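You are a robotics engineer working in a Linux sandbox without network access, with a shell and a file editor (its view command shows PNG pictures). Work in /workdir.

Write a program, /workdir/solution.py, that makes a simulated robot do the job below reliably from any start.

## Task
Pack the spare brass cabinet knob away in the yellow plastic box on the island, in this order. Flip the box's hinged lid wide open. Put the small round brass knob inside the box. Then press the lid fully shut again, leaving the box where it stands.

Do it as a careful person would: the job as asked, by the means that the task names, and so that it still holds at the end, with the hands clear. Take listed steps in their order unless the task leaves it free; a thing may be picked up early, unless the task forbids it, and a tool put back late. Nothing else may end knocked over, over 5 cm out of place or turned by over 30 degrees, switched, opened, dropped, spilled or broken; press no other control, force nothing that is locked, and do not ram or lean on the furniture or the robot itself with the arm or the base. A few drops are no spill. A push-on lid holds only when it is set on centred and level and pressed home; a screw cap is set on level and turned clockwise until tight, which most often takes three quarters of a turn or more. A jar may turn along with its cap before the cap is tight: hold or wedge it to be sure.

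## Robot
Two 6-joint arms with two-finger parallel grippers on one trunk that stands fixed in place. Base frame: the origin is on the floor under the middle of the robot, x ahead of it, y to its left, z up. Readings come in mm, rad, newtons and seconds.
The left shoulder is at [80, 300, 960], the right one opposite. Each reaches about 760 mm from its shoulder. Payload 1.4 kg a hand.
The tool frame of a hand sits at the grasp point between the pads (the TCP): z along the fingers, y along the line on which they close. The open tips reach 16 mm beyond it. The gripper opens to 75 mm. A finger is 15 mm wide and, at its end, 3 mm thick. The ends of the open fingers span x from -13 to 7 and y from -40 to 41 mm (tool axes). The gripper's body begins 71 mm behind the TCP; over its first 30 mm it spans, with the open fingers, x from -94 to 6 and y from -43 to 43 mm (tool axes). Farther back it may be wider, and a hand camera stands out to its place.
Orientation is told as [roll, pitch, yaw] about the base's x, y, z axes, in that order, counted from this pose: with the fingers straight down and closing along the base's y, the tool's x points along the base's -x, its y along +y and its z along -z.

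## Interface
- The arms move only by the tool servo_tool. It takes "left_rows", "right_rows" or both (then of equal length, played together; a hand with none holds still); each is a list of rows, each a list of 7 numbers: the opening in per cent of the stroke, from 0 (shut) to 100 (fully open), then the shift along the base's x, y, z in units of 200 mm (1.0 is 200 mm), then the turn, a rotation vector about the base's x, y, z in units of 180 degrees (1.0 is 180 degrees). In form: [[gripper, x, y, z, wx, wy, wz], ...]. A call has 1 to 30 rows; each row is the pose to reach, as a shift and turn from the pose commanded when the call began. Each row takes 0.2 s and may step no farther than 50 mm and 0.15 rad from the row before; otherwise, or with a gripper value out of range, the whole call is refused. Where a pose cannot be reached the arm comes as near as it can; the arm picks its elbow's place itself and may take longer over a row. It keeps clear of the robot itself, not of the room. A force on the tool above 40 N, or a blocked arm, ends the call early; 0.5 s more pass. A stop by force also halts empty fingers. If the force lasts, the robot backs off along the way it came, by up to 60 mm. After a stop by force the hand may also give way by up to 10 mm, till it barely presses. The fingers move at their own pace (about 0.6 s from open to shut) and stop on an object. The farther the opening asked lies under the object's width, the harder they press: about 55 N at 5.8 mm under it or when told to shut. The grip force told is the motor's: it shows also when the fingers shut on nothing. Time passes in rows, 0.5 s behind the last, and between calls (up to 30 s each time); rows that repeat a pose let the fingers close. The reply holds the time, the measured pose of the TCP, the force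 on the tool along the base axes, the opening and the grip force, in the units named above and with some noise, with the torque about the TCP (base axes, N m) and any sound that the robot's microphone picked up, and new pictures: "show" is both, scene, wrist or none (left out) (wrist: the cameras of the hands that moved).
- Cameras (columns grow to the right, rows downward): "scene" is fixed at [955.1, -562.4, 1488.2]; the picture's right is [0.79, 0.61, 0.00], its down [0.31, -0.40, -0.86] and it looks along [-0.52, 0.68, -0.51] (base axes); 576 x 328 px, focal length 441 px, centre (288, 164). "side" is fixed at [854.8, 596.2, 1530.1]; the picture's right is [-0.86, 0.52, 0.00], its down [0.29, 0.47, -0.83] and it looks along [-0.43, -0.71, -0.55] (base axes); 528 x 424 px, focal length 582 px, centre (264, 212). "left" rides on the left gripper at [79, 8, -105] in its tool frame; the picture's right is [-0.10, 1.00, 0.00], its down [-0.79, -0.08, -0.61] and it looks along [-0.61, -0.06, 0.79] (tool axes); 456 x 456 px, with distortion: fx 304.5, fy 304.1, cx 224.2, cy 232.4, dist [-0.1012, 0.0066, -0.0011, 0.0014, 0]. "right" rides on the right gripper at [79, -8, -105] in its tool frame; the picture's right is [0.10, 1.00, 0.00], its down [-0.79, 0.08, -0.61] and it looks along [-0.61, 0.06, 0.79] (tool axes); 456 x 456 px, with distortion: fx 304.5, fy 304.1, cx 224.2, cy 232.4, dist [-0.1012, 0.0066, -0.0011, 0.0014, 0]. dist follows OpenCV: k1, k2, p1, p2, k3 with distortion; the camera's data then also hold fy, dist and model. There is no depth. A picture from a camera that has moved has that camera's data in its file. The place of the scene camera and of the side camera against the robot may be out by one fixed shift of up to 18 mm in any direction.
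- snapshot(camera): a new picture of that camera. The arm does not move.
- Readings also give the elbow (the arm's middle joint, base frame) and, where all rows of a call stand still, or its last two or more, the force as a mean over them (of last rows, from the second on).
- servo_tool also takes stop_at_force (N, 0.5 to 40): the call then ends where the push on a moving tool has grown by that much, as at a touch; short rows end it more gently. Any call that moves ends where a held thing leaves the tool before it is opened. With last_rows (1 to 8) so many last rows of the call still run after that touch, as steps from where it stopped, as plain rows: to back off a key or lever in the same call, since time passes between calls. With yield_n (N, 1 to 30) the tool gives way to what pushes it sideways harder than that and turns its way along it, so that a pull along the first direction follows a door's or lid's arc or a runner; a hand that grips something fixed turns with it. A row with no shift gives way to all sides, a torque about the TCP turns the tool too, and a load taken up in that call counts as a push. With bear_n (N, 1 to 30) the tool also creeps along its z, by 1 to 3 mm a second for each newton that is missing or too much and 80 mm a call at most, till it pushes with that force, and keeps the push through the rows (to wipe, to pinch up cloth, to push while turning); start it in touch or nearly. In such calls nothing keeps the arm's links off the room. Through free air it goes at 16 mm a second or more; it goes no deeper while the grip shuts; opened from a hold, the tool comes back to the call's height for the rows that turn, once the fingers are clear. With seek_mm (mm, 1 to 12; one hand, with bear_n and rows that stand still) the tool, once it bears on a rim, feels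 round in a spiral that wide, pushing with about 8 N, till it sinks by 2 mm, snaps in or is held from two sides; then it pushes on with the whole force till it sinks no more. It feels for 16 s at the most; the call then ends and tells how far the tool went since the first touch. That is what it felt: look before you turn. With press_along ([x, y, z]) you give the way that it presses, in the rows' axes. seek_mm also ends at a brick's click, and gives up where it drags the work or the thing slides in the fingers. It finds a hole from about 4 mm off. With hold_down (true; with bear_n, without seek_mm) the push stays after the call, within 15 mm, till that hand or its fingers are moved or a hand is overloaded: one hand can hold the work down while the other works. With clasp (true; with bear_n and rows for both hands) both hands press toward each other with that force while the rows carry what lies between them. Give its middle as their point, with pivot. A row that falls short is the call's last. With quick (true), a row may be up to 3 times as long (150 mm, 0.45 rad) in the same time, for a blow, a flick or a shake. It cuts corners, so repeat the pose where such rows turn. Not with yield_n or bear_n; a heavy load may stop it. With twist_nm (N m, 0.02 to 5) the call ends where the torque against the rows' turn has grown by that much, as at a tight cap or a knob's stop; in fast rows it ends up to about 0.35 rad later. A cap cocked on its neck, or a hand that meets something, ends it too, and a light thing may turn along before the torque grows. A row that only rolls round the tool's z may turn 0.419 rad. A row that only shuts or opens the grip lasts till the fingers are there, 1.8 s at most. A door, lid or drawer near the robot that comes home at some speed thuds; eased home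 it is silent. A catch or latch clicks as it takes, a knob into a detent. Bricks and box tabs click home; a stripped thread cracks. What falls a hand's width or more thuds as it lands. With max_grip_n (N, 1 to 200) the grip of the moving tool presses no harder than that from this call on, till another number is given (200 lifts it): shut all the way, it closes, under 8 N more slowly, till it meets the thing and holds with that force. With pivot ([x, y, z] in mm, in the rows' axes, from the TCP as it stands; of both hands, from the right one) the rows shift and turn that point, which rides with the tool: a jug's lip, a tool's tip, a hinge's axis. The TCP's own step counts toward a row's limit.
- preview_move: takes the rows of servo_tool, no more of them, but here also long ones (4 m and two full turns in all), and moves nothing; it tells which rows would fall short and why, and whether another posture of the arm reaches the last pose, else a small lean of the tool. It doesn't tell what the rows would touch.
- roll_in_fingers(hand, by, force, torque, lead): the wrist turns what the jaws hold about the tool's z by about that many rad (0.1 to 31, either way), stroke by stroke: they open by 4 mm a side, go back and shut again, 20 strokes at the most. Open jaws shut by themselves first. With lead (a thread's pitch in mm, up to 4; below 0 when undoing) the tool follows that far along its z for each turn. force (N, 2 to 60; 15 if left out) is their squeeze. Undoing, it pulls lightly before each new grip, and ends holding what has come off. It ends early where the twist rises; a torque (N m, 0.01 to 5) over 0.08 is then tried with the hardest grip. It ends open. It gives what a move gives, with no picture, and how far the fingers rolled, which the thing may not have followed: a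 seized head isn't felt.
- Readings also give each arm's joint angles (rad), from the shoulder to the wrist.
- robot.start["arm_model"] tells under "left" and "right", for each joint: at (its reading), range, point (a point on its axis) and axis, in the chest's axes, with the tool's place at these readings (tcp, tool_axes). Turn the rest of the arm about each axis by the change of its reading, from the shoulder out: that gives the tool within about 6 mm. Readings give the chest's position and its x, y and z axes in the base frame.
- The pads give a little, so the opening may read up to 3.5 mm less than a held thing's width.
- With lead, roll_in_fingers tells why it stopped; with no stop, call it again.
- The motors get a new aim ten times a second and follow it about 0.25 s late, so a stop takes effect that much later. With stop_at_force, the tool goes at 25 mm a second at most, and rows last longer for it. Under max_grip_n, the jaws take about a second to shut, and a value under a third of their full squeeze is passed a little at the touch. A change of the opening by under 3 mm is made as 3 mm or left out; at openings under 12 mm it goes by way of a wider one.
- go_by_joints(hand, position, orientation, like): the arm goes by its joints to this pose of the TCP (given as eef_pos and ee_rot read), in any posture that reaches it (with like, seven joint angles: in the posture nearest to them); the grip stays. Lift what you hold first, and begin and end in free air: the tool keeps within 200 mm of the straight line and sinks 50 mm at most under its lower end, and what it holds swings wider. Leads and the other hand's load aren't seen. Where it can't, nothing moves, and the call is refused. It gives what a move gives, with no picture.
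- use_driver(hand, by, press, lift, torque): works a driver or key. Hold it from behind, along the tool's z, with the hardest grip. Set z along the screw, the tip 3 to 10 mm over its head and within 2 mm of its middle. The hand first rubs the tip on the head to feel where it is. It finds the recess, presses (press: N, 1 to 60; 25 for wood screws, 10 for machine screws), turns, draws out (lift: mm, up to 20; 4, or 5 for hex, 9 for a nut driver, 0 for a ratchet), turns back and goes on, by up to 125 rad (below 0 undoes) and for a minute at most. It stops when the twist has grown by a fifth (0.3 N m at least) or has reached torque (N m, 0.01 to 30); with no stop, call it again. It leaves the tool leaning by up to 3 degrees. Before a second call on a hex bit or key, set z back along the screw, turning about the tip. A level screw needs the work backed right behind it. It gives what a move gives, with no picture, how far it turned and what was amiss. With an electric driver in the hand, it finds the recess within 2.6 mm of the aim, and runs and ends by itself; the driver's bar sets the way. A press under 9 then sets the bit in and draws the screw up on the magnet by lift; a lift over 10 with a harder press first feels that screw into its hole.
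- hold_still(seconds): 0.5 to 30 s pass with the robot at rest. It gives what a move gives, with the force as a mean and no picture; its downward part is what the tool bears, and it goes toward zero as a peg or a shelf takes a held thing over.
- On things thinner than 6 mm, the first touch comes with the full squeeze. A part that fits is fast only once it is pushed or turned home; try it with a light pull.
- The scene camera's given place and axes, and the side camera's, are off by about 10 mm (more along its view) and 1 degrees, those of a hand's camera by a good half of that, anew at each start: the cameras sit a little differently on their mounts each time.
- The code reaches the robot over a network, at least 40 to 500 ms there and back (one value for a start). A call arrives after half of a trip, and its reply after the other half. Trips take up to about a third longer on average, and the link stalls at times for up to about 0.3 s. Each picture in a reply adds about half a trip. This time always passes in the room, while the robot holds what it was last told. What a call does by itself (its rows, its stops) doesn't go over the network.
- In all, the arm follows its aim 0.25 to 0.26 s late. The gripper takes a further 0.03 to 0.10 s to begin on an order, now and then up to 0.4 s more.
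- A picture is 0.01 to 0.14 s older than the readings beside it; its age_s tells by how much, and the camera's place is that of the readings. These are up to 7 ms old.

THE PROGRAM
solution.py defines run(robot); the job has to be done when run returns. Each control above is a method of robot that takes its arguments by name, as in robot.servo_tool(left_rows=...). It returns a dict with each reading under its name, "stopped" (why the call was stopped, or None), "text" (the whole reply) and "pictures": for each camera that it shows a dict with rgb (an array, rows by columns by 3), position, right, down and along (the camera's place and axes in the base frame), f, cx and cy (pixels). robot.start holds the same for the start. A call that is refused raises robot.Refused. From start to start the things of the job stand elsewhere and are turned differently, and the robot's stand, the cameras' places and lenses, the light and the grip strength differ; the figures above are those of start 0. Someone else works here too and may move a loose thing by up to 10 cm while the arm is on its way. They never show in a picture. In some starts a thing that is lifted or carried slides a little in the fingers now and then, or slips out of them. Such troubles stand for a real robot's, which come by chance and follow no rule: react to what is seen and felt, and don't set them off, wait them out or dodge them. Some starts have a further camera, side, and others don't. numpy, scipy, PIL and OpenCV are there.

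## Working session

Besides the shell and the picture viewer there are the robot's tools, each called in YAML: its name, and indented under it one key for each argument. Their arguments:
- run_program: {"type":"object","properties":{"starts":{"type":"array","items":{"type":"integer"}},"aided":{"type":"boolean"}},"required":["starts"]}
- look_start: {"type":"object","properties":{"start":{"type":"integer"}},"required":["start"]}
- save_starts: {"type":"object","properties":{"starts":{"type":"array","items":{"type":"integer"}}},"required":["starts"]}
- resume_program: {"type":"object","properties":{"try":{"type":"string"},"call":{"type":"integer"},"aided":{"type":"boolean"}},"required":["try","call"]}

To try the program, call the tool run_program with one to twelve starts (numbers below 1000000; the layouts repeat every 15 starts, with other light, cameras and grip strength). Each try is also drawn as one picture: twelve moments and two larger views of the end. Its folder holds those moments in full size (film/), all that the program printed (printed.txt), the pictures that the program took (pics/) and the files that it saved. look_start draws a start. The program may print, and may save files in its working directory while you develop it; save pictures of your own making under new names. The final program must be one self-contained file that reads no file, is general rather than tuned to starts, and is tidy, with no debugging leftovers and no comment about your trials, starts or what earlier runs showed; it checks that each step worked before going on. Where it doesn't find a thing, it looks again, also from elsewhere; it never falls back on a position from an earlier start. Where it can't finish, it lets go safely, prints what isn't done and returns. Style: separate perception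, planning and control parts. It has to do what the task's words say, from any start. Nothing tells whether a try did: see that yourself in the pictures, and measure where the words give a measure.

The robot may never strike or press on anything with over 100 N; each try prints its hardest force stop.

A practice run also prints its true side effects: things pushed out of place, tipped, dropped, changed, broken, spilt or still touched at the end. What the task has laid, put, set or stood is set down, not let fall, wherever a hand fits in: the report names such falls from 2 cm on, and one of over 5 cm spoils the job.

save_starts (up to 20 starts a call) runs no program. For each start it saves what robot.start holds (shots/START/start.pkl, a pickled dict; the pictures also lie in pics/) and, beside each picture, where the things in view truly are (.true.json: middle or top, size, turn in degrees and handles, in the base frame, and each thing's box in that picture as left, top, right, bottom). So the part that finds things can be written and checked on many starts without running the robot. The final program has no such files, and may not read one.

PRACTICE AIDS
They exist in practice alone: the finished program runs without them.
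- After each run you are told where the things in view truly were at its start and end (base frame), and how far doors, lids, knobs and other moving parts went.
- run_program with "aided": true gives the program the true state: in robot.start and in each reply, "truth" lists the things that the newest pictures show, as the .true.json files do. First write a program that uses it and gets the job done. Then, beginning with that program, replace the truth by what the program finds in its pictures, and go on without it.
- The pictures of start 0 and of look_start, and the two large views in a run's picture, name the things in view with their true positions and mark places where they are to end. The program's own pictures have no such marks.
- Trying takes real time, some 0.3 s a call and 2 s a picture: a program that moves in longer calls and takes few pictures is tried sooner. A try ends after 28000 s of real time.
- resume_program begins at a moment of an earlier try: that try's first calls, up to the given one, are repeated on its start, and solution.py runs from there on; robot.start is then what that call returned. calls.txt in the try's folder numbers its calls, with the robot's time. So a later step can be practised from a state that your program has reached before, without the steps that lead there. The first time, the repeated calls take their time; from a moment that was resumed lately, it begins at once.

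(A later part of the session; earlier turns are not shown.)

```bash
cd /workdir; cat runs/077_start120/trace.txt | head -80; sed -n 80,120p runs/077_start120/log.txt; cat dev/mm.py; python3 dev/mm.py 077_start120 4 400 011_right 014_right 016_right 019_right 025_right 030_right 035_right 041_right
```

```text
2.0 l n7 cmd-pose [ 0.  -0.7  3.8] goal-pose [ 0.7 -0.8 -1.8] qc-q [  1 -10  -6   2  -1   2] F [ 0.2 -1.4 -3.6] q [-0.2, -0.03, 1.63, 1.27, 1.57, 0.0]  |box 0,0,0 0d knob 683,-89,903 t0 lid -0.0
2.0 r n7 cmd-pose [-0.1 -0.7  3.8] goal-pose [ 0.6 -0.6 -1.8] qc-q [ -7 -11  -4   0  -5   1] F [-0.6  0.6 -3.9] q [-0.2, -0.03, 1.63, 1.27, 1.57, 0.01]  |box 0,0,0 0d lid -0.0
7.0 l n9 cmd-pose [-1.5 -0.7  3.4] goal-pose [ 1.4  0.6 -1.7] qc-q [ 6 -4 -8  7  1 -2] F [ 0.1  0.5 -1.9] q [0.41, -0.2, 1.51, 1.4, 1.56, -0.0]  |box 0,0,0 0d lid -0.0
11.7 l n9 cmd-pose [ 1.   1.6 -3.5] goal-pose [ 1.  -1.   2.1] qc-q [-2 10  4 -6  6  5] F [ 1.  -1.7  2.3] q [-0.2, -0.02, 1.65, 1.26, 1.58, 0.01]  |box 0,0,0 0d lid -0.0
14.6 r n8 cmd-pose [-1.9  0.8  2.7] goal-pose [ 1.  -0.8 -2.4] qc-q [ 7 -9 -2  0  1 -2] F [ 1.3 -0.7 -0.5] q [0.31, -0.19, 1.51, 1.41, 1.56, -0.0]  |box 0,0,0 0d lid -0.0
20.6 r n12 cmd-pose [ 2.   1.8 -3.9] goal-pose [-0.6 -1.7 -3.5] qc-q [ 3 12 -2 -5  7 -5] F [-0.1 -0.2  0.1] q [0.66, 0.56, 1.01, 0.9, 1.78, -0.13]  |box 0,0,0 0d lid -0.0
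24.5 r n13 cmd-pose [ 0.6 -0.1  7.1] goal-pose [0.7 1.3 4.2] qc-q [ -2 -14   2  -5  -5   5] F [7.6 2.4 1.1] q [0.3, 0.71, 1.0, 0.71, 1.52, 0.02]  |box 0,0,0 0d lid -0.0
26.6 r n5 cmd-pose [ 1.5  3.  -3.9] goal-pose [-0.9  0.3 -3. ] qc-q [  4  18 -16   3   5  -6] F [-14.3  -5.6  -2.8] q [0.33, 0.91, 0.74, 0.5, 1.57, 0.0]  |box 0,0,0 0d lid -0.0
28.9 r n7 cmd-pose [ 0.3  1.9 11.7] goal-pose [1.5 0.1 8.1] qc-q [  4 -17  -1  -2   5   4] F [8.9 3.  0.3] q [0.34, 0.88, 1.0, 0.3, 1.58, 0.0]  |box 0,0,0 0d lid -0.0
30.1 r n3 cmd-pose [-0.3  2.2 12.6] goal-pose [ 0.4 -1.7 -1.2] qc-q [  1 -19  -3   2  -6   4] F [ 2.2 -0.2 -2.2] q [0.34, 0.87, 0.98, 0.31, 1.57, 0.0]  |box 0,0,0 0d lid -0.0
31.2 r n3 cmd-pose [-0.3 -1.6  8.3] goal-pose [-1.2  2.3 -0.4] qc-q [ -1 -20  12  -8   4   5] F [-3.  -0.4 -1.7] q [0.33, 0.87, 0.98, 0.31, 1.58, 0.0]  |box 0,0,0 0d lid -0.0
32.4 r n3 cmd-pose [-1.2  2.6 10. ] goal-pose [ 0.8 -1.2  1.3] qc-q [  3 -21  10  -9  -6   4] F [6.8 2.4 0.5] q [0.34, 0.87, 0.99, 0.31, 1.57, 0.0]  |box 0,0,0 0d lid -0.0
33.9 r n3 cmd-pose [ -1.4   1.6 -11.3] goal-pose [ 1.3 -2.2 -1.1] qc-q [ 2 16  5 -3 -4  4] F [2.4 1.1 1.9] q [0.34, 0.88, 1.04, 0.24, 1.57, 0.0]  |box 0,0,0 0d lid -0.0
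35.0 r n3 cmd-pose [ 1.3 -2.1 -5.4] goal-pose [-0.2  1.6  1.6] qc-q [-1 10  1 -6  4  1] F [-1.7  0.   0.3] q [0.33, 0.89, 1.03, 0.26, 1.58, 0.0]  |box 0,0,0 0d lid -0.0
36.2 r n3 cmd-pose [-0.2  2.3 10.2] goal-pose [ 1.8 -1.2  7.2] qc-q [  2 -17   2  -5  -6  -3] F [ 2.4  0.6 -0.3] q [0.34, 0.89, 1.05, 0.24, 1.57, 0.0]  |box 0,0,0 0d lid -0.0
37.3 r n3 cmd-pose [ 2.5 -1.3 13.7] goal-pose [-1.  -0.4 -2.1] qc-q [ -3 -16 -11   3  -1  -2] F [7.2 2.8 0.1] q [0.34, 0.88, 1.04, 0.24, 1.57, 0.0]  |box 0,0,0 0d lid -0.0
38.4 r n1 cmd-pose [ 1.  -2.4  6.4] goal-pose [ 0.8 -0.3  2.8] qc-q [ -5 -12   4  -3  -5  -5] F [10.1  3.8  0. ] q [0.33, 0.88, 1.05, 0.24, 1.57, 0.0]  |box 0,0,0 0d lid -0.0
39.6 r n3 cmd-pose [ 2.4 -1.3 11.5] goal-pose [-0.1  3.   1. ] qc-q [ -2 -13  -8   1   3  -4] F [-8.  -2.5 -2.7] q [0.33, 0.88, 1.04, 0.25, 1.57, -0.0]  |box 0,0,0 0d lid -0.0
40.7 r n3 cmd-pose [-1.1  1.7  5.3] goal-pose [ 0.5 -1.9  0.1] qc-q [  2 -14  12  -8  -5  -2] F [ 3.1  0.4 -0.1] q [0.33, 0.88, 1.04, 0.24, 1.57, -0.0]  |box 0,0,0 0d lid -0.0
41.9 r n1 cmd-pose [ 0.1  1.8 11.9] goal-pose [1.3 0.  8.3] qc-q [  3 -21   7  -6   2   6] F [9.8 3.2 0.2] q [0.34, 0.87, 1.09, 0.22, 1.58, 0.0]  |box 0,0,0 0d lid -0.0
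43.2 r n3 cmd-pose [ 1.2  0.6 13.5] goal-pose [-0.4  1.5 -2.6] qc-q [ -2 -21   0  -4  -7   6] F [-8.1 -2.2 -3.1] q [0.33, 0.86, 1.07, 0.24, 1.57, 0.0]  |box 0,0,0 0d lid -0.0
44.4 r n3 cmd-pose [-1.4  1.8  5.4] goal-pose [ 0.2 -2.2 -4.8] qc-q [  3 -17  21 -17  -2   3] F [11.   2.7 -0.2] q [0.34, 0.85, 1.07, 0.23, 1.57, 0.0]  |box 0,0,0 0d lid -0.0
45.5 r n3 cmd-pose [-0.3 -2.1 -7.3] goal-pose [0.  2.5 4.7] qc-q [-1 10  0  4  5 -3] F [1.3 0.8 2.6] q [0.33, 0.86, 1.1, 0.2, 1.58, 0.0]  |box 0,0,0 0d lid -0.0
47.8 r n5 cmd-pose [ 0.2 -1.1 -6. ] goal-pose [0.5 3.5 6. ] qc-q [-1 12 -4  4  1 -1] F [-6.  -1.8  0. ] q [0.33, 0.86, 1.11, 0.2, 1.58, 0.0]  |box 0,0,0 0d knob 693,-84,903 t0 lid -0.0
50.2 r n3 cmd-pose [ 0.1 -2.1 -6.5] goal-pose [0.4 2.5 5.5] qc-q [-2 12 -2  2  1 -1] F [-1.1 -0.1 -0.1] q [0.33, 0.86, 1.1, 0.21, 1.58, 0.0]  |box 0,0,0 0d lid -0.0
52.8 r n10 cmd-pose [ 0.4 -1.1 -6.3] goal-pose [-1.4  2.6 -2.7] qc-q [-1  7  6 -2  2  1] F [-8.3 -3.5 -3. ] q [0.33, 0.87, 0.78, 0.52, 1.58, -0.0]  |box 0,0,0 0d lid -0.0
56.9 r n17 cmd-pose [-2.8 -1.   1.2] goal-pose [2.4 0.2 1.4] qc-q [-7 -9  4  7 -3  0] F [ 4.1 -0.7  1.7] q [-0.2, -0.03, 1.65, 1.27, 1.58, 0.02]  |box 0,0,0 0d lid -0.0
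59.9 l n9 cmd-pose [-2.3 -0.6  4. ] goal-pose [ 0.6  0.7 -1.1] qc-q [ 8 -8 -8  9  3 -1] F [ 0.9  0.6 -1.7] q [0.41, -0.2, 1.51, 1.4, 1.56, -0.0]  |box 0,0,0 0d lid -0.0
63.2 l n9 cmd-pose [-0.6  0.8 -3.7] goal-pose [-0.6 -1.8  1.9] qc-q [-4  3 11 -6  2  6] F [ 0.5 -1.7  0.9] q [-0.2, -0.02, 1.64, 1.26, 1.58, 0.01]  |box 0,0,0 0d lid -0.0
65.9 r n8 cmd-pose [-1.3  1.   2.7] goal-pose [ 1.5 -0.6 -2.4] qc-q [ 5 -8 -4  0 -1 -1] F [ 1.8 -1.4  2.1] q [0.32, -0.2, 1.51, 1.41, 1.56, -0.0]  |box 0,0,0 0d lid -0.0
71.4 r n16 cmd-pose [ 2.9 -0.5  0.9] goal-pose [-0.9  0.5  0.6] qc-q [ -3   4  -3 -13  -5   8] F [-8.9 -1.4 -0.2] q [0.23, 0.56, 1.38, 0.48, 0.75, 1.2]  |box 0,0,0 0d lid -0.0
76.3 r n18 cmd-pose [-0.2 -1.6 -7.5] goal-pose [0.  1.1 1.6] qc-q [ -2   8  12 -11  -7  -4] F [1.1 0.5 2.3] q [0.22, 0.99, 0.96, 0.1, 0.6, 0.82]  |box 0,0,0 0d lid -0.0
77.7 r n4 cmd-pose [-0.3  1.8  7.1] goal-pose [ 0.9 -0.5  4.1] qc-q [  4 -18  12 -12  10   3] F [7.5 1.6 0.3] q [0.24, 0.99, 1.01, 0.05, 0.61, 0.83]  |box 0,0,0 0d lid -0.0
79.0 r n3 cmd-pose [ 0.5  1.4 10.6] goal-pose [ 1.  -0.3  4. ] qc-q [  3 -17  -1  -6   5   4] F [ 5.4  1.  -1.4] q [0.24, 0.98, 1.02, 0.04, 0.62, 0.83]  |box 0,0,0 0d lid -0.0
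80.1 r n3 cmd-pose [-0.7  2.  12.9] goal-pose [ 1.  -0.1 -0.3] qc-q [  2 -11 -18  11  -7   1] F [ 6.4  2.2 -1.4] q [0.24, 0.97, 1.02, 0.04, 0.62, 0.84]  |box 0,0,0 0d lid -0.0
83.1 r n12 cmd-pose [-16.    0.5 -64.8] goal-pose [ 0.2 -0.9  7.6] qc-q [ 15  57  52  79  48 -36] F [ 1.3 -3.3  8.8] q [0.25, 0.99, 1.05, 0.01, 0.63, 0.85]  |box 0,1,1 1d lid -0.0
87.2 l n17 cmd-pose [-0.5 -2.3 -4.2] goal-pose [1.5 0.7 2.3] qc-q [  2  13   4  -9 -13   7] F [-0.7 -0.2  2.2] q [0.0, 0.27, 1.81, 0.38, 0.85, 1.34]  |box 0,1,1 1d lid -0.0
89.2 l n4 cmd-pose [ 3.8 -1.4 -1.6] goal-pose [ 0.1  0.5 -0.7] qc-q [  3  14  -7 -13   1   7] F [-4.3  1.7  0.6] q [0.07, 0.43, 1.72, 0.23, 0.91, 1.41]  |box 0,1,1 1d lid -0.0
90.8 l n3 cmd-pose [ 4.9 -1.1 -2.1] goal-pose [ 1.2  0.9 -1.1] qc-q [  2  18 -17  -4   2   9] F [-3.9  0.   0.5] q [0.09, 0.45, 1.71, 0.21, 0.92, 1.43]  |box 0,1,1 1d lid -0.0
92.3 l n2 cmd-pose [ 5.4 -2.  -0.8] goal-pose [1.7 0.  0.2] qc-q [  5  18 -20  -3   3   9] F [-8.9  2.3 -1.4] q [0.1, 0.47, 1.69, 0.2, 0.93, 1.44]  |box 0,1,1 1d lid -0.0
93.4 l n3 cmd-pose [ 1.8 -2.8  0.5] goal-pose [-0.4  0.6  1.8] qc-q [  4   9  -6 -11  -8  10] F [-5.3  1.6 -1.2] q [0.1, 0.48, 1.67, 0.23, 0.92, 1.44]  |box 0,1,1 1d lid -0.0
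94.8 l n3 cmd-pose [-1.9 -1.9  6.7] goal-pose [0.3 1.  3. ] qc-q [  2 -17  10 -11  -6   7] F [ 3.5 -0.2  0.4] q [0.1, 0.48, 1.68, 0.21, 0.92, 1.44]  |box 0,1,1 1d lid -0.0
96.1 l n3 cmd-pose [0.6 1.8 5.4] goal-pose [ 0.2 -1.2  0.2] qc-q [ -4 -12   1   0   2  -1] F [ 9.2  0.4 -0.9] q [0.1, 0.47, 1.69, 0.2, 0.93, 1.44]  |box 0,1,1 1d lid -0.0
97.6 l n5 cmd-pose [ 8.6 -8.3 10.6] goal-pose [0.4 0.6 2.2] qc-q [ 13   7 -19 -51  -4  17] F [-6.2  3.9 -0.2] q [0.11, 0.48, 1.68, 0.21, 0.93, 1.44]  |box 0,1,1 1d lid -0.0
99.3 l n3 cmd-pose [-1.2  1.4  5.8] goal-pose [ 2.4 -0.6  4.8] qc-q [ -5 -13   1   7  -9  -6] F [ 5.2 -0.8 -0.4] q [0.1, 0.47, 1.69, 0.22, 0.92, 1.44]  |box 0,1,1 1d lid -0.0
100.4 l n3 cmd-pose [ 2.3  0.8 10.3] goal-pose [ 1.5 -0.5  0.6] qc-q [ -2 -11 -12   3  -4  -2] F [ 0.2 -0.2 -2.8] q [0.1, 0.47, 1.68, 0.22, 0.92, 1.44]  |box 0,1,1 1d lid -0.0
101.6 l n3 cmd-pose [ 6.1 -0.4  1.2] goal-pose [2.3 1.5 1.3] qc-q [  2  10 -12 -17  10   8] F [-3.9  1.6  0.2] q [0.1, 0.47, 1.68, 0.22, 0.92, 1.44]  |box 0,1,1 1d lid -0.0
102.8 l n3 cmd-pose [8.  1.7 2.2] goal-pose [ 1.  -0.9  1.4] qc-q [ -2   8  -9 -30  11  10] F [-2.6 -0.2  1.3] q [0.1, 0.47, 1.68, 0.23, 0.92, 1.44]  |box 0,1,1 1d lid -0.0
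104.4 l n5 cmd-pose [ 9.4 -6.8 11.2] goal-pose [1.3 2.  2.9] qc-q [ 12   4 -13 -62   1  17] F [-5.7  3.4 -0.6] q [0.11, 0.48, 1.66, 0.23, 0.93, 1.44]  |box 1,1,1 1d lid -0.0
106.1 l n3 cmd-pose [ 1.6  3.  10.8] goal-pose [0.7 1.4 3.3] qc-q [ -8 -17  -4   0  -7  -2] F [ 3.7 -1.1 -2.1] q [0.1, 0.48, 1.66, 0.23, 0.92, 1.44]  |box 1,1,1 1d lid -0.0
107.2 l n3 cmd-pose [1.1 3.  8.3] goal-pose [ 1.9 -0.3  2.1] qc-q [ -8 -16   0  -1  -6   4] F [-1.4 -0.3 -0.2] q [0.1, 0.47, 1.68, 0.22, 0.92, 1.44]  |box 1,1,1 0d lid -0.0
108.4 l n3 cmd-pose [ 3.5  1.8 12.8] goal-pose [ 1.9 -1.3  1.6] qc-q [ -6 -13 -16   2  -5   4] F [-1.1  0.4 -3.6] q [0.09, 0.47, 1.68, 0.23, 0.92, 1.44]  |box 1,1,1 0d lid -0.0
109.5 l n3 cmd-pose [ 5.6 -2.1  4.6] goal-pose [2.5 1.  2.3] qc-q [  2   9 -20 -14  -4   2] F [-5.8  0.7 -2.2] q [0.1, 0.48, 1.68, 0.23, 0.92, 1.44]  |box 1,1,1 0d lid -0.0
111.1 l n5 cmd-pose [10.3 -7.6 11.4] goal-pose [2.6 1.2 3.4] qc-q [ 11   8 -19 -60  -1  18] F [-3.5  3.   0.1] q [0.1, 0.48, 1.66, 0.24, 0.93, 1.44]  |box 1,1,1 0d lid -0.0
112.7 l n3 cmd-pose [-0.3  1.8  7.7] goal-pose [ 1.4 -0.1  3.3] qc-q [ -5 -15   3  -6  -8  -1] F [ 7.9 -0.6 -1.9] q [0.09, 0.48, 1.66, 0.24, 0.92, 1.43]  |box 1,1,1 0d lid -0.0
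113.8 l n3 cmd-pose [0.1 1.4 8.5] goal-pose [ 1.7 -0.2  3.1] qc-q [ -4 -17   6 -13 -10   7] F [ 7.1 -1.1 -1.5] q [0.09, 0.48, 1.67, 0.23, 0.92, 1.43]  |box 1,1,1 0d lid -0.0
115.0 l n3 cmd-pose [ 5.1  0.6 17.4] goal-pose [ 1.9 -0.2  2.6] qc-q [ -4 -17 -14 -21 -11   8] F [ 1.1 -0.7 -2.6] q [0.09, 0.48, 1.67, 0.23, 0.92, 1.44]  |box 1,1,1 0d lid -0.0
116.2 l n3 cmd-pose [ 6.8  0.4 19.8] goal-pose [2.  0.  2.4] qc-q [ -4 -19 -16 -30 -12  10] F [-1.5  0.1 -4.3] q [0.09, 0.48, 1.67, 0.24, 0.92, 1.44]  |box 1,1,1 0d lid 0.0
117.7 l n5 cmd-pose [ 9.5 -7.  13.4] goal-pose [1.6 2.  5. ] qc-q [  9   2 -18 -60  -5  18] F [-7.8  2.9 -1.3] q [0.1, 0.49, 1.66, 0.24, 0.93, 1.44]  |box 1,1,1 0d lid -0.0
123.8 l n25 cmd-pose [ 1.6 -7.9 16.8] goal-pose [2.8 2.1 2.1] qc-q [ 10 -10  -1 -48  -9   2] F [ 1.7  1.6 -0.2] q [0.34, 0.19, 2.18, -0.46, 1.51, 0.92]  |box 1,1,1 0d lid 2.6
123.8 r n25 cmd-pose [-15.8   0.3 -65.4] goal-pose [ 0.4 -1.1  7. ] qc-q [ 15  64  33 107  46 -45] F [-5.1 -2.6  8.4] q [0.25, 0.98, 1.07, -0.01, 0.63, 0.86]  |box 1,1,1 0d lid 2.6
126.0 l n8 cmd-pose [-2.1  2.2  0.3] goal-pose [ 1.2 -0.1  1.7] qc-q [ -6 -10   8   3 -10  -3] F [ 2.8 -0.5 -1.6] q [0.31, 0.12, 2.23, -0.43, 1.49, 0.91]  |box 1,1,1 0d lid 2.5
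129.7 l n15 cmd-pose [ 2.2  0.2 -0.5] goal-pose [ 0.4 -1.1  0.7] qc-q [ -3  11 -11   3 -10   6] F [-7.9 -0.6 -1. ] q [0.07, 0.34, 1.84, 0.14, 0.98, 1.34]  |box 1,1,1 0d lid 2.5
132.9 r n11 cmd-pose [ 1.5 -1.1 -5. ] goal-pose [ 0.4  1.2 -2.1] qc-q [ -3  21 -24  16  -9  -3] F [-9.3 -2.3 -1. ] q [0.22, 0.98, 0.92, 0.14, 0.6, 0.82]  |box 1,1,1 0d lid 2.6
137.4 r n19 cmd-pose [-3.7 -1.2  1.5] goal-pose [1.6 0.7 1.7] qc-q [  0 -13   8   5   9  -4] F [ 2.   0.  -0.4] q [-0.2, -0.02, 1.64, 1.27, 1.57, 0.01]  |box 1,1,1 0d lid 2.6
144.2 l n30 cmd-pose [-0.4  0.8  3.7] qc-q [-4 -8  5 -5 -5 -5] F [ 4.1  0.  -0.1] q [0.07, 0.15, 1.94, 0.05, 0.9, -1.02]  |box 1,1,1 0d lid 2.6
147.6 l n14 cmd-pose [-1.3  0.9  4.2] goal-pose [ 0.9 -0.5  1.8] qc-q [-5 -9  0  5 -6 -7] F [ 3.1 -0.7  0.3] q [0.07, 0.1, 2.03, -0.06, 0.87, -1.91]  |box 1,1,1 0d lid 2.6
150.2 l n5 cmd-pose [ 0.6 -1.7 -5.8] goal-pose [ 2.2 -0.7  2.9] qc-q [  5  14   3 -13   4   9] F [0.2 0.6 2.3] q [0.16, 0.21, 2.19, -0.37, 0.97, -1.87]  |box 1,1,1 0d lid 2.6
151.3 l n3 cmd-pose [ 2.1 -5.1  0.6] goal-pose [-0.3 -1.   0.7] qc-q [  8  11 -11  -4  -1   7] F [-6.5 -0.1  0.4] q [0.16, 0.22, 2.18, -0.38, 0.96, -1.87]  |box 1,1,1 0d lid 2.6
157.2 l n24 cmd-pose [ 2.  -3.9 15.6] goal-pose [ 1.2 -2.3  7.1] qc-q [  6 -14 -16  -4   0   6] F [ 0.2  1.  -3.9] q [0.23, 0.28, 2.05, -0.35, 1.03, -1.8]  |box 2,-1,1 0d lid 8.5
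162.8 l n25 cmd-pose [ 1.2 -2.8 -6.3] goal-pose [ 0.7 -0.3 -2.3] qc-q [ 4 16 -9  4  6  9] F [-7.4  4.6 -2.5] q [0.44, 0.73, 1.02, 0.17, 1.21, -1.72]  |box 3,-2,1 1d lid 105.0
166.2 l n14 cmd-pose [-3.7  1.9  2.5] goal-pose [-1.2 -0.8  3. ] qc-q [ -3 -17  12   6  -8  -4] F [ 4.6 -2.2  1.3] q [0.36, 0.39, 1.39, 0.16, 1.14, -1.75]  |box 3,-2,1 1d lid 105.0
168.7 l n9 cmd-pose [-1.5  1.4  4.3] goal-pose [0.8 0.1 1.6] qc-q [ -6 -13  13 -18  -7   3] F [ 4.1 -0.6  0.3] q [0.01, 0.21, 2.03, -0.2, 0.82, -1.92]  |box 3,-2,1 1d lid 105.0
176.4 l n30 cmd-pose [0.1 1.4 5. ] qc-q [ -3  -5 -13   8   7   8] F [-0.4  0.2 -2.1] q [-0.19, -0.02, 1.66, 1.21, 1.55, -0.07]  |box 3,-2,1 1d lid 105.0
177.5 l n3 cmd-pose [-0.5  1.   4.4] goal-pose [ 0.6 -1.4 -1.2] qc-q [-4 -8 -9  5  2  5] F [ 0.1  0.2 -2.2] q [-0.2, -0.03, 1.64, 1.27, 1.58, 0.01]  |box 3,-2,1 1d lid 105.0
180.0 r n8 cmd-pose [-1.1  0.2  3.9] goal-pose [ 1.7 -1.4 -1.2] qc-q [  1 -11  -4   0  -3  -4] F [ 0.9 -1.1 -1. ] q [0.33, -0.19, 1.51, 1.41, 1.57, 0.0]  |box 3,-2,1 1d lid 105.0
189.3 r n19 cmd-pose [ 3.4 -1.5  0.1] goal-pose [-0.2  0.3  0.1] qc-q [ -5  12 -14  -3 -10   7] F [-5.5 -0.1 -1.8] q [0.03, 0.58, 1.18, 0.83, 0.47, 0.94]  |box 3,-2,1 1d lid 105.0
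196.0 r n25 cmd-pose [ 1.7  1.7 -4.7] goal-pose [ 0.2 -0.8 -1.4] qc-q [ 3 13 -6  1  7 13] F [-0.8 -1.7  0.6] q [0.05, 0.74, 1.2, 0.02, 0.48, 0.17]  |box 3,-2,1 1d lid 105.0
201.3 r n24 cmd-pose [-1.3  1.9  8.2] goal-pose [0.7 0.2 5.5] qc-q [  5 -16   5  -8  12   7] F [8.9 1.4 0.6] q [0.28, 0.64, 1.37, -0.15, 0.7, 0.31]  |box 3,-2,1 1d lid 2.6
204.0 r n10 cmd-pose [-2.7 -1.5  3.5] goal-pose [0.4 1.1 3.1] qc-q [ -2 -12   5   7  -9  -1] F [7.1 2.5 0.1] q [0.18, 0.48, 1.5, -0.09, 0.61, 0.26]  |box 3,-2,1 1d lid 2.6
pack_knob: the arm doesn't reach the knob
  failed  |box 3,-2,1 1d lid 2.6
box [-24.4   1.1] -1.08 0.89 77 2.0 0.05
box [-2.1  2.5] -0.59 0.99 96 2.0 0.05
  closer [680.6 -84.3 890. ] [680.6 -84.3 890. ] True
relay -inf 1.59 right
pack_knob: the arm doesn't reach the knob
  failed  |box 3,-2,1 1d lid 2.6
box [-24.4   2.2] -1.28 0.89 77 2.0 0.05
box [-2.1  2.6] -0.52 0.96 94 2.0 0.05
  closer [681.4 -83.8 890. ] [681.4 -83.8 890. ] True
relay -inf 1.59 right
pack_knob: the arm doesn't reach the knob
  failed  |box 3,-2,1 1d lid 2.6
box [-24.3   1.6] -1.16 0.89 77 2.0 0.05
box [-2.5  2.5] -0.33 0.98 96 2.0 0.05
  closer [682.9 -83.8 890. ] [682.9 -83.8 890. ] True
relay -inf 1.6 right
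pack_knob: the arm doesn't reach the knob
  failed  |box 3,-2,1 1d lid 2.6
Not done: putting the knob in, shutting the lid, leaving the box in its place
import sys,cv2,numpy as np,glob
# mm.py run cols size name...
run,c,S=sys.argv[1],int(sys.argv[2]),int(sys.argv[3]);ims=[]
for n in sys.argv[4:]:
    f=sorted(glob.glob(f'/workdir/runs/{run}/{n}*.png') if '/' in n else glob.glob(f'/workdir/runs/{run}/pics/{n}*.png'))[0]
    im=cv2.imread(f);k=S/max(im.shape[:2]);im=cv2.resize(im,None,fx=k,fy=k,interpolation=cv2.INTER_AREA if k<1 else cv2.INTER_CUBIC)
    t=np.zeros((S,S,3),np.uint8);t[:im.shape[0],:im.shape[1]]=im[:S,:S];cv2.putText(t,f.split('/')[-1][:-4],(2,12),0,0.45,(255,0,255),1);ims.append(t)
while len(ims)%c: ims.append(0*ims[0])
cv2.imwrite('/workdir/dev/m.png',np.vstack([np.hstack(ims[i:i+c]) for i in range(0,len(ims),c)]))
```

```bash
cd /workdir; cat src/c_kin.py src/e_ctl.py; sed -n 300,380p src/f_job.py
```

```text
# ----------------------------------------------------------------------------------------------------------------
# Planning: kinematics, clearances and the ways of the hands; nothing here moves the robot
# ----------------------------------------------------------------------------------------------------------------

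JOINTS = [0, 1, 3, 4, 5, 6]
DOWN = np.diag([-1.0, 1.0, -1.0])
FRICTION = np.array([5, 11, 11, 8, 8, 4]) * 1e-3  # rad by which a joint trails its aim
STIFFNESS = np.array([80, 80, 80, 10, 10, 10.0])  # N m / rad


def aim(heading, tilt, roll=0.0):
    """Tool axes that lean by tilt from straight down toward heading, rolled about the fingers (degrees)."""
    heading, tilt, roll = (np.radians(a)[..., None] for a in np.broadcast_arrays(heading, tilt, roll))
    return turn(heading * [0, 0, 1]) @ turn(tilt * [0, -1, 0]) @ DOWN @ turn(roll * [0, 0, 1])


def angle_about(axis, a, b):
    """The turn about an axis that takes direction a to b."""
    dot = lambda u, v: (u * v).sum(-1)
    return np.arctan2(dot(np.cross(a, b), axis), dot(a, b) - dot(a, axis) * dot(b, axis))


class Arm:
    """Kinematics of one arm: a turning base, three parallel joints and a two-joint wrist. All work on stacks too."""

    def __init__(self, start, name):
        model, chest = start["arm_model"][name], np.array(start["chest position"])
        self.side = 1 if name == "left" else -1
        self.home, self.limits = np.array(model["at"])[JOINTS], np.array(model["range"])[JOINTS]
        self.points, self.axes = np.array(model["point"])[JOINTS] + chest, unit(np.array(model["axis"])[JOINTS])
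        self.tool = Pose(Rot.from_matrix(np.array(model["tool_axes"]).T).as_matrix(), model["tcp"] + chest)
        self.points[4] += self.axes[4] * ((self.points[5] - self.points[4]) @ self.axes[4])
        self.straight = self.home[2] - angle_about(self.axes[1], *np.diff(self.points[1:4], axis=0))
        self.limits[2, 0], self.limits[3, 1], self.wrist_loss = self.straight + 0.25, self.limits[3, 1] - 0.03, 0.0

    def chain(self, q):
        """The tool's pose, and a point on each joint's axis and its direction."""
        turns = turn((q - self.home)[..., None] * self.axes)
        link, points, axes = Pose(np.eye(3) + 0 * turns[..., 0, :, :], 0 * q[..., :3]), [], []
        for k in range(6):
            points.append(link @ self.points[k])
            axes.append(link.R @ self.axes[k])
            link = holding(link.R @ turns[..., k, :, :], self.points[k], points[-1])
        return link @ self.tool, np.stack(points, -2), np.stack(axes, -2)

    def forward(self, q):
        return self.chain(q)[0]

    def solve(self, goal):
        """Joint angles of a pose, elbow up. They lie outside the joints' ranges where it is out of reach."""
        (base, shoulder, elbow, pitch, wrist, _), (up, side, _, _, bend, roll) = self.points, self.axes
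        hand = goal @ self.tool.inv()
        q1 = angle_about(up, wrist - base, hand @ wrist - base)
        hand = hand.turned(-q1[..., None] * up, base)
        fingers = hand.R @ roll
        q5 = (np.arcsin(np.clip(fingers @ side, -1, 1)) - np.arcsin(roll @ side)) * np.sign(np.cross(bend, roll) @ side)
        bent = turn(q5[..., None] * bend)
        nod = angle_about(side, bent @ roll, fingers)
        nodded = turn(nod[..., None] * side)
        q6 = angle_about(fingers, nodded @ bend, hand.R @ bend)
        reach, upper, fore = hand @ wrist + nodded @ (pitch - wrist) - shoulder, elbow - shoulder, pitch - elbow
        cosine = (norm(reach) ** 2 - upper @ upper - fore @ fore) / (2 * norm(upper) * norm(fore))
        q3 = np.arccos(np.clip(cosine, -1, 1)) - angle_about(side, upper, fore)
        q2 = angle_about(side, upper + turn(q3[..., None] * side) @ fore, reach)
        q = self.home + np.stack([q1, q2, q3, nod - q2 - q3, q5, q6], -1)
        return (q + np.pi) % (2 * np.pi) - np.pi

    def highest(self, q):
        """The upper ends of the ranges. The wrist meets its stop sooner as the elbow straightens."""
        return self.limits[:, 1] - np.eye(6)[3] * (self.wrist_loss + 0.07 / np.maximum(q[..., 2:3] - self.straight, 0.2))

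    def room(self, q):
        """How far the joint nearest to the end of its range is from it; below zero out of reach."""
        return np.minimum(q - self.limits[:, 0], self.highest(q) - q).min(-1)

    def within(self, q, margin=0.01):
        return np.clip(q, self.limits[:, 0] + margin, self.limits[:, 1] - margin)

    def well_within(self, q):
        return self.within(np.minimum(q, self.highest(q)))

    def spare(self, q):
        """How much farther the arm could stretch."""
        return norm(np.diff(self.points[1:4], axis=0)).sum() * (1 - np.cos((q[..., 2] - self.straight) / 2))

    def give(self, q, force, point, torque=np.zeros(3)):
        """How far the joints must be sent beyond q for a tool point to push with this force and torque (N mm)."""
        pose, points, axes = self.chain(q)
        levers = np.cross(axes, (apply(pose.R, point) + pose.p)[..., None, :] - points)
        return (apply(levers, force) + apply(axes, torque)) / 1000 / STIFFNESS


# ----------------------------------------------------------------------------------------------------------------
# Control: turns goals and wanted forces into rows for the robot
# ----------------------------------------------------------------------------------------------------------------

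class Stopped(Exception):
    """The robot ended a move early."""


def between(a, b, step, angle):
    """Poses on the straight way from a to b, without a."""
    w = rotvec(b.R @ a.R.T)
    n = int(max(1, np.ceil(norm(b.p - a.p) / step), np.ceil(norm(w) / angle)))
    return [Pose(turn(w * k / n) @ a.R, a.p + (b.p - a.p) * k / n) for k in range(1, n + 1)]


class Hand:
    """One arm. Its soft joints are sent beyond their goal by what friction and the wanted push hold them back."""

    def __init__(self, robot, name):
        self.robot, self.name, self.arm = robot, name, Arm(robot.start, name)
        self.camera, self.opening, self.rows = mount(self.arm.side), 75.0, []
        self.point, self.box = np.zeros(3), Pose(p=(0, 0, -TABLE_Z))
        self.grasp, self.clicked, self.partner = None, False, None
        self.rest = self.arm.solve(Pose(aim(12 * self.arm.side, 15), [335, 355 * self.arm.side, 1030]))
        self.read(robot.start)
        self.restart(adrift=False)

    def read(self, reply):
        self.reply, self.q = reply, np.array(reply[self.name + "_joint angles"])[JOINTS]
        self.pose = Pose(Rot.from_euler("xyz", reply[self.name + "_ee_rot"]).as_matrix() @ DOWN, reply[self.name + "_eef_pos"])
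        self.width = reply[self.name + "_gripper_width"]
        self.grasp = self.grasp if self.width > 6 else None
        self.clicked |= "heard: click" in reply["text"]

    def restart(self, adrift):
        """Takes the arm's present place as its goal."""
        self.adrift = adrift
        self.command, self.goal, self.lead, self.load, self.rows = self.pose, self.q, np.zeros(6), np.zeros(6), []

    def realign(self):
        """After a stop the robot's command is known only roughly; a move by the joints in free air sets it anew."""
        pose = self.arm.forward(self.goal)
        self.read(self.robot.go_by_joints(hand=self.name, position=pose.p.tolist(), like=self.reply[self.name + "_joint angles"],
                                          orientation=Rot.from_matrix(pose.R @ DOWN).as_euler("xyz").tolist()))
        self.command, self.lead, self.adrift = pose, np.zeros(6), False
        if norm(self.pose.p - pose.p) > 25:
            self.restart(adrift=True)
            raise Stopped("the arm doesn't follow")

    def wrist_stopped(self):
        """Whether the wrist has met its stop short of its goal. If so, plans keep away from there from now on."""
        stopped = self.q[3] > 1.1 and self.goal[3] - self.q[3] > 0.04
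        self.arm.wrist_loss += stopped * max(self.arm.highest(self.q)[3] - self.q[3], 0.02)
        return stopped

    def step(self, q=None, load=None, opening=None):
        """Queues one row."""
        if q is not None and np.isfinite(q).all():
            q = self.arm.within(q)
            self.lead, self.goal = np.clip(self.lead + 6 * (q - self.goal), -FRICTION, FRICTION), q
        self.load = self.load if load is None else load
        self.opening = self.opening if opening is None else opening
        sent = self.goal + self.lead + self.arm.give(self.goal, self.load[:3], self.point, self.load[3:])
        pose = self.arm.forward(self.arm.within(sent, 0.005))
        self.rows += [(p, self.opening) for p in between(self.rows[-1][0] if self.rows else self.command, pose, 45, 0.14)]
        return self

    def wait(self, rows, opening=None):
        for _ in range(rows):
            self.step(opening=opening)
        return self

    def line(self, pose, step=15.0):
        for between_pose in between(self.arm.forward(self.goal), pose, step, step / 150):
            self.step(self.arm.solve(between_pose))
        return self

    def swing(self, q, pace=1.0):
        """Queues a straight line in the joints that eases in and out."""
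        first = self.goal
        n = int(max(norm(self.arm.forward(q).p - self.arm.forward(first).p) / 28, np.abs(q - first).max() / 0.085) / pace) + 2
        for k in range(1, n + 1):
            self.step(first + (q - first) * (1 - np.cos(np.pi * k / n)) / 2)
        return self

    def push(self, force, torque, rows):
        """Queues a steady change to this load, given in the box frame."""
        for load in np.linspace(self.load, np.r_[self.box.R @ force, self.box.R @ torque], rows + 1)[1:]:
            self.step(load=load)
        return self

    def relative(self, rows):
        """Queued rows as the robot takes them."""
        return [[float(np.clip(opening / 0.75, 0, 100)), *((pose.p - self.command.p) / 200).tolist(),
                 *(rotvec(pose.R @ self.command.R.T) / np.pi).tolist()] for pose, opening in rows]

    def play(self, **options):
        play((self, self.partner), **options)

    def settle(self, within=1.0, tries=3):
        """Trims the command in free air until the arm reads its goal."""
        for _ in range(tries):
            goal = self.arm.forward(self.goal)
            if norm(goal.p - self.pose.p) < within and norm(rotvec(goal.R @ self.pose.R.T)) < 0.012:
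                break
            if self.wrist_stopped():
                raise Stopped("the wrist is at its stop")
            miss, first = self.goal - self.q, self.lead
            held = self.lead + miss
            sticking = (np.abs(miss) > 0.0015) & (held * np.sign(miss) < 0.7 * FRICTION)
            lead = np.where(sticking, 0.9 * FRICTION * np.sign(miss), held)
            for self.lead in np.linspace(first, np.clip(lead, -0.04, 0.04), 4)[1:]:
                self.step()
            self.play()

    def look(self):
        """A picture from this hand's camera, placed by the calibrated mount."""
        pic = Picture(self.robot.snapshot(camera=self.name)["pictures"][self.name])
        pic.place, pic.hidden = self.pose @ self.camera, gripper_mask(pic, self.camera, self.width)
        return pic


def play(hands, **options):
    """Runs the queued rows of both hands together. A call that a row ended by falling a little short is taken up again."""
    robot = hands[0].robot
    while any(hand.rows for hand in hands):
        moving = [hand for hand in hands if hand.rows]
        n = min(max(len(hand.rows) for hand in moving), 30)
        parts = {hand: (hand.rows + hand.rows[-1:] * n)[:n] for hand in moving}
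        try:
            reply = robot.servo_tool(**{hand.name + "_rows": hand.relative(part) for hand, part in parts.items()}, **options)
            for hand in hands:
                hand.read(reply)
            short = re.search(r"out of reach.*?row (\d+).*?short by ([\d.]+) mm", reply["text"])
            log_short(reply, n, moving)
            if reply["stopped"] or (short and float(short[2]) > 5):
                raise Stopped(reply["stopped"] or short[0])
        except (Stopped, robot.Refused):
            for hand in hands:
                hand.restart(adrift=True)
            raise
        played = int(short[1]) if short else n
        for hand, part in parts.items():
            hand.command, hand.rows, hand.adrift = part[played - 1][0], hand.rows[played:], hand.adrift or bool(short)
            lags = np.array([hand.box @ way.places[3] for hand, way in pairs]) * [1, 1, 0] - tips
            across = unit(tips[0] - tips[1])
            log('   lags', *(lags - np.outer([0.5, -0.5], across) * ((lags[0] - lags[1]) @ across)), H=hand)
            for hand, lag in zip(self.hands.values(), lags - np.outer([0.5, -0.5], across) * ((lags[0] - lags[1]) @ across)):
                hand.line(hand.arm.forward(hand.goal).shifted(np.clip(0.8 * lag, -12, 12)), 3)
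        self.play()
        for hand, way in pairs:
            hand.swing(hand.arm.solve(hand.box @ way.poses[3])).push((0, 0, 0), (0, 0, 0), 4)
            hand.line(hand.box @ way.poses[4], 4).line(hand.box @ way.poses[5], 12)
        self.play()
        log('slid', move.p, np.degrees(rotvec(move.R)[2]), [(round(float(w.rating), 1), w.places[2]) for _, w in pairs], H=hand)
        self.put_box(goal)
        self.find_box()

    def ready_box(self):
        """Turns the box a little, or draws it nearer, if the arms can't work its lid where it stands."""
        now = ease(self.arms, self.box)
        log('  ease', now)
        if now < (0.2 if self.attempt < 2 else 0.5):
            need(self.knob is not None or self.find_knob(), "the knob is not to be seen")
            goal = plan_stand(self.arms, self.box, self.knob, self.edge)
            if goal or now < -1:
                self.slide_box(need(goal, "the arms don't reach the lid"))
                need(ease(self.arms, self.box) > 0.2, "the box hasn't come within reach")

    def way_home(self):
        """The next slide, in the box frame, toward where the box stood; None if it is about there, or if that isn't known."""
        if self.home and self.watched:
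            now = facing_like(self.watched, self.box)
            move = now.inv() @ facing_like(self.home, now)
            log('  off', move.p, np.degrees(rotvec(move.R)[2]))
            if norm(move.p) > 20 or norm(rotvec(move.R)) > np.radians(8):
                return between(Pose(), move, 90, 0.75)[0]

    def restore_box(self):
        """Slides the box back to where it stood, if the work has shifted it."""
        if not self.attempt:
            self.find_box()
        move = self.way_home()
        if move:
            self.slide_box(self.box @ move)
            need(not self.way_home(), "the box is not back in its place")
        self.rest()

    def hold_box(self, hand, backstop):
        """Sets the jaws on the box's back edge and presses the box onto the table."""
        self.home = self.home or self.watched
        self.reach(hand, backstop.pose.shifted(backstop.AWAY), backstop.opening)
        self.move(hand, backstop.pose.shifted([-5, 0, 6]), within=1.5)
        hand.point = backstop.wall
        hand.line(hand.box @ backstop.pose.shifted([1, 0, 4]), 2).line(hand.box @ backstop.pose.shifted([1.5, 0, -1]), 2)
        hand.push(*backstop.load(1.5, 8), 5)
        self.play()
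        log('pinned', hand.box.inv() @ hand.pose @ hand.point - backstop.pose @ hand.point, H=hand)

    def latched(self, hand):
        """Looks from close by whether the lid still sits tight on the base; None if the picture doesn't tell."""
        gap = gap_size(self.see_box(hand, near=True), hand.box)
        log('  gap', gap, H=hand)
        if gap is not None:
            self.angle = AJAR if gap > SHUT_GAP else self.angle
            return self.angle == 0

    def land_pry(self, hand, side, aside):
        """Sets the fingertip's corner against a latched lid just over the seam, checked by the camera; gives the pry."""
        pry = need(plan_pry(hand.arm, hand.box, side)[1], "the arm doesn't reach the catch")
        self.reach(hand, pry.pose([18, 0, 8]))
        self.latched(hand)
        pry = plan_pry(hand.arm, hand.box, side)[1] or pry
        self.move(hand, pry.pose([9, 0, 4]), within=2)
        self.latched(hand)
        if self.angle > 0:
            return None
        hand.point, wanted, trim = pry.corner, np.array([0, side * aside, 2]), np.zeros(3)
        for slack in np.linspace(0, 1, 7):
            self.move(hand, pry.pose(wanted + trim + [2.5, 0, 0]), within=0.7)
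            hand.line(hand.box @ pry.pose(wanted + trim), 2).push([-3.5, 0, 0], (0, 0, 0), 3)
            self.play()
            fit = fit_box(self.look(hand), hand.box, tilt=0.02, yaw=0.04)
            miss = fit.pose.inv() @ hand.pose @ pry.corner - pry.seat - wanted if fit and fit.support > 0.45 else np.zeros(3)
            log('  miss', miss * [1, pry.side, 1], pry.dips[-1], pry.yaws[-1], H=hand)
```

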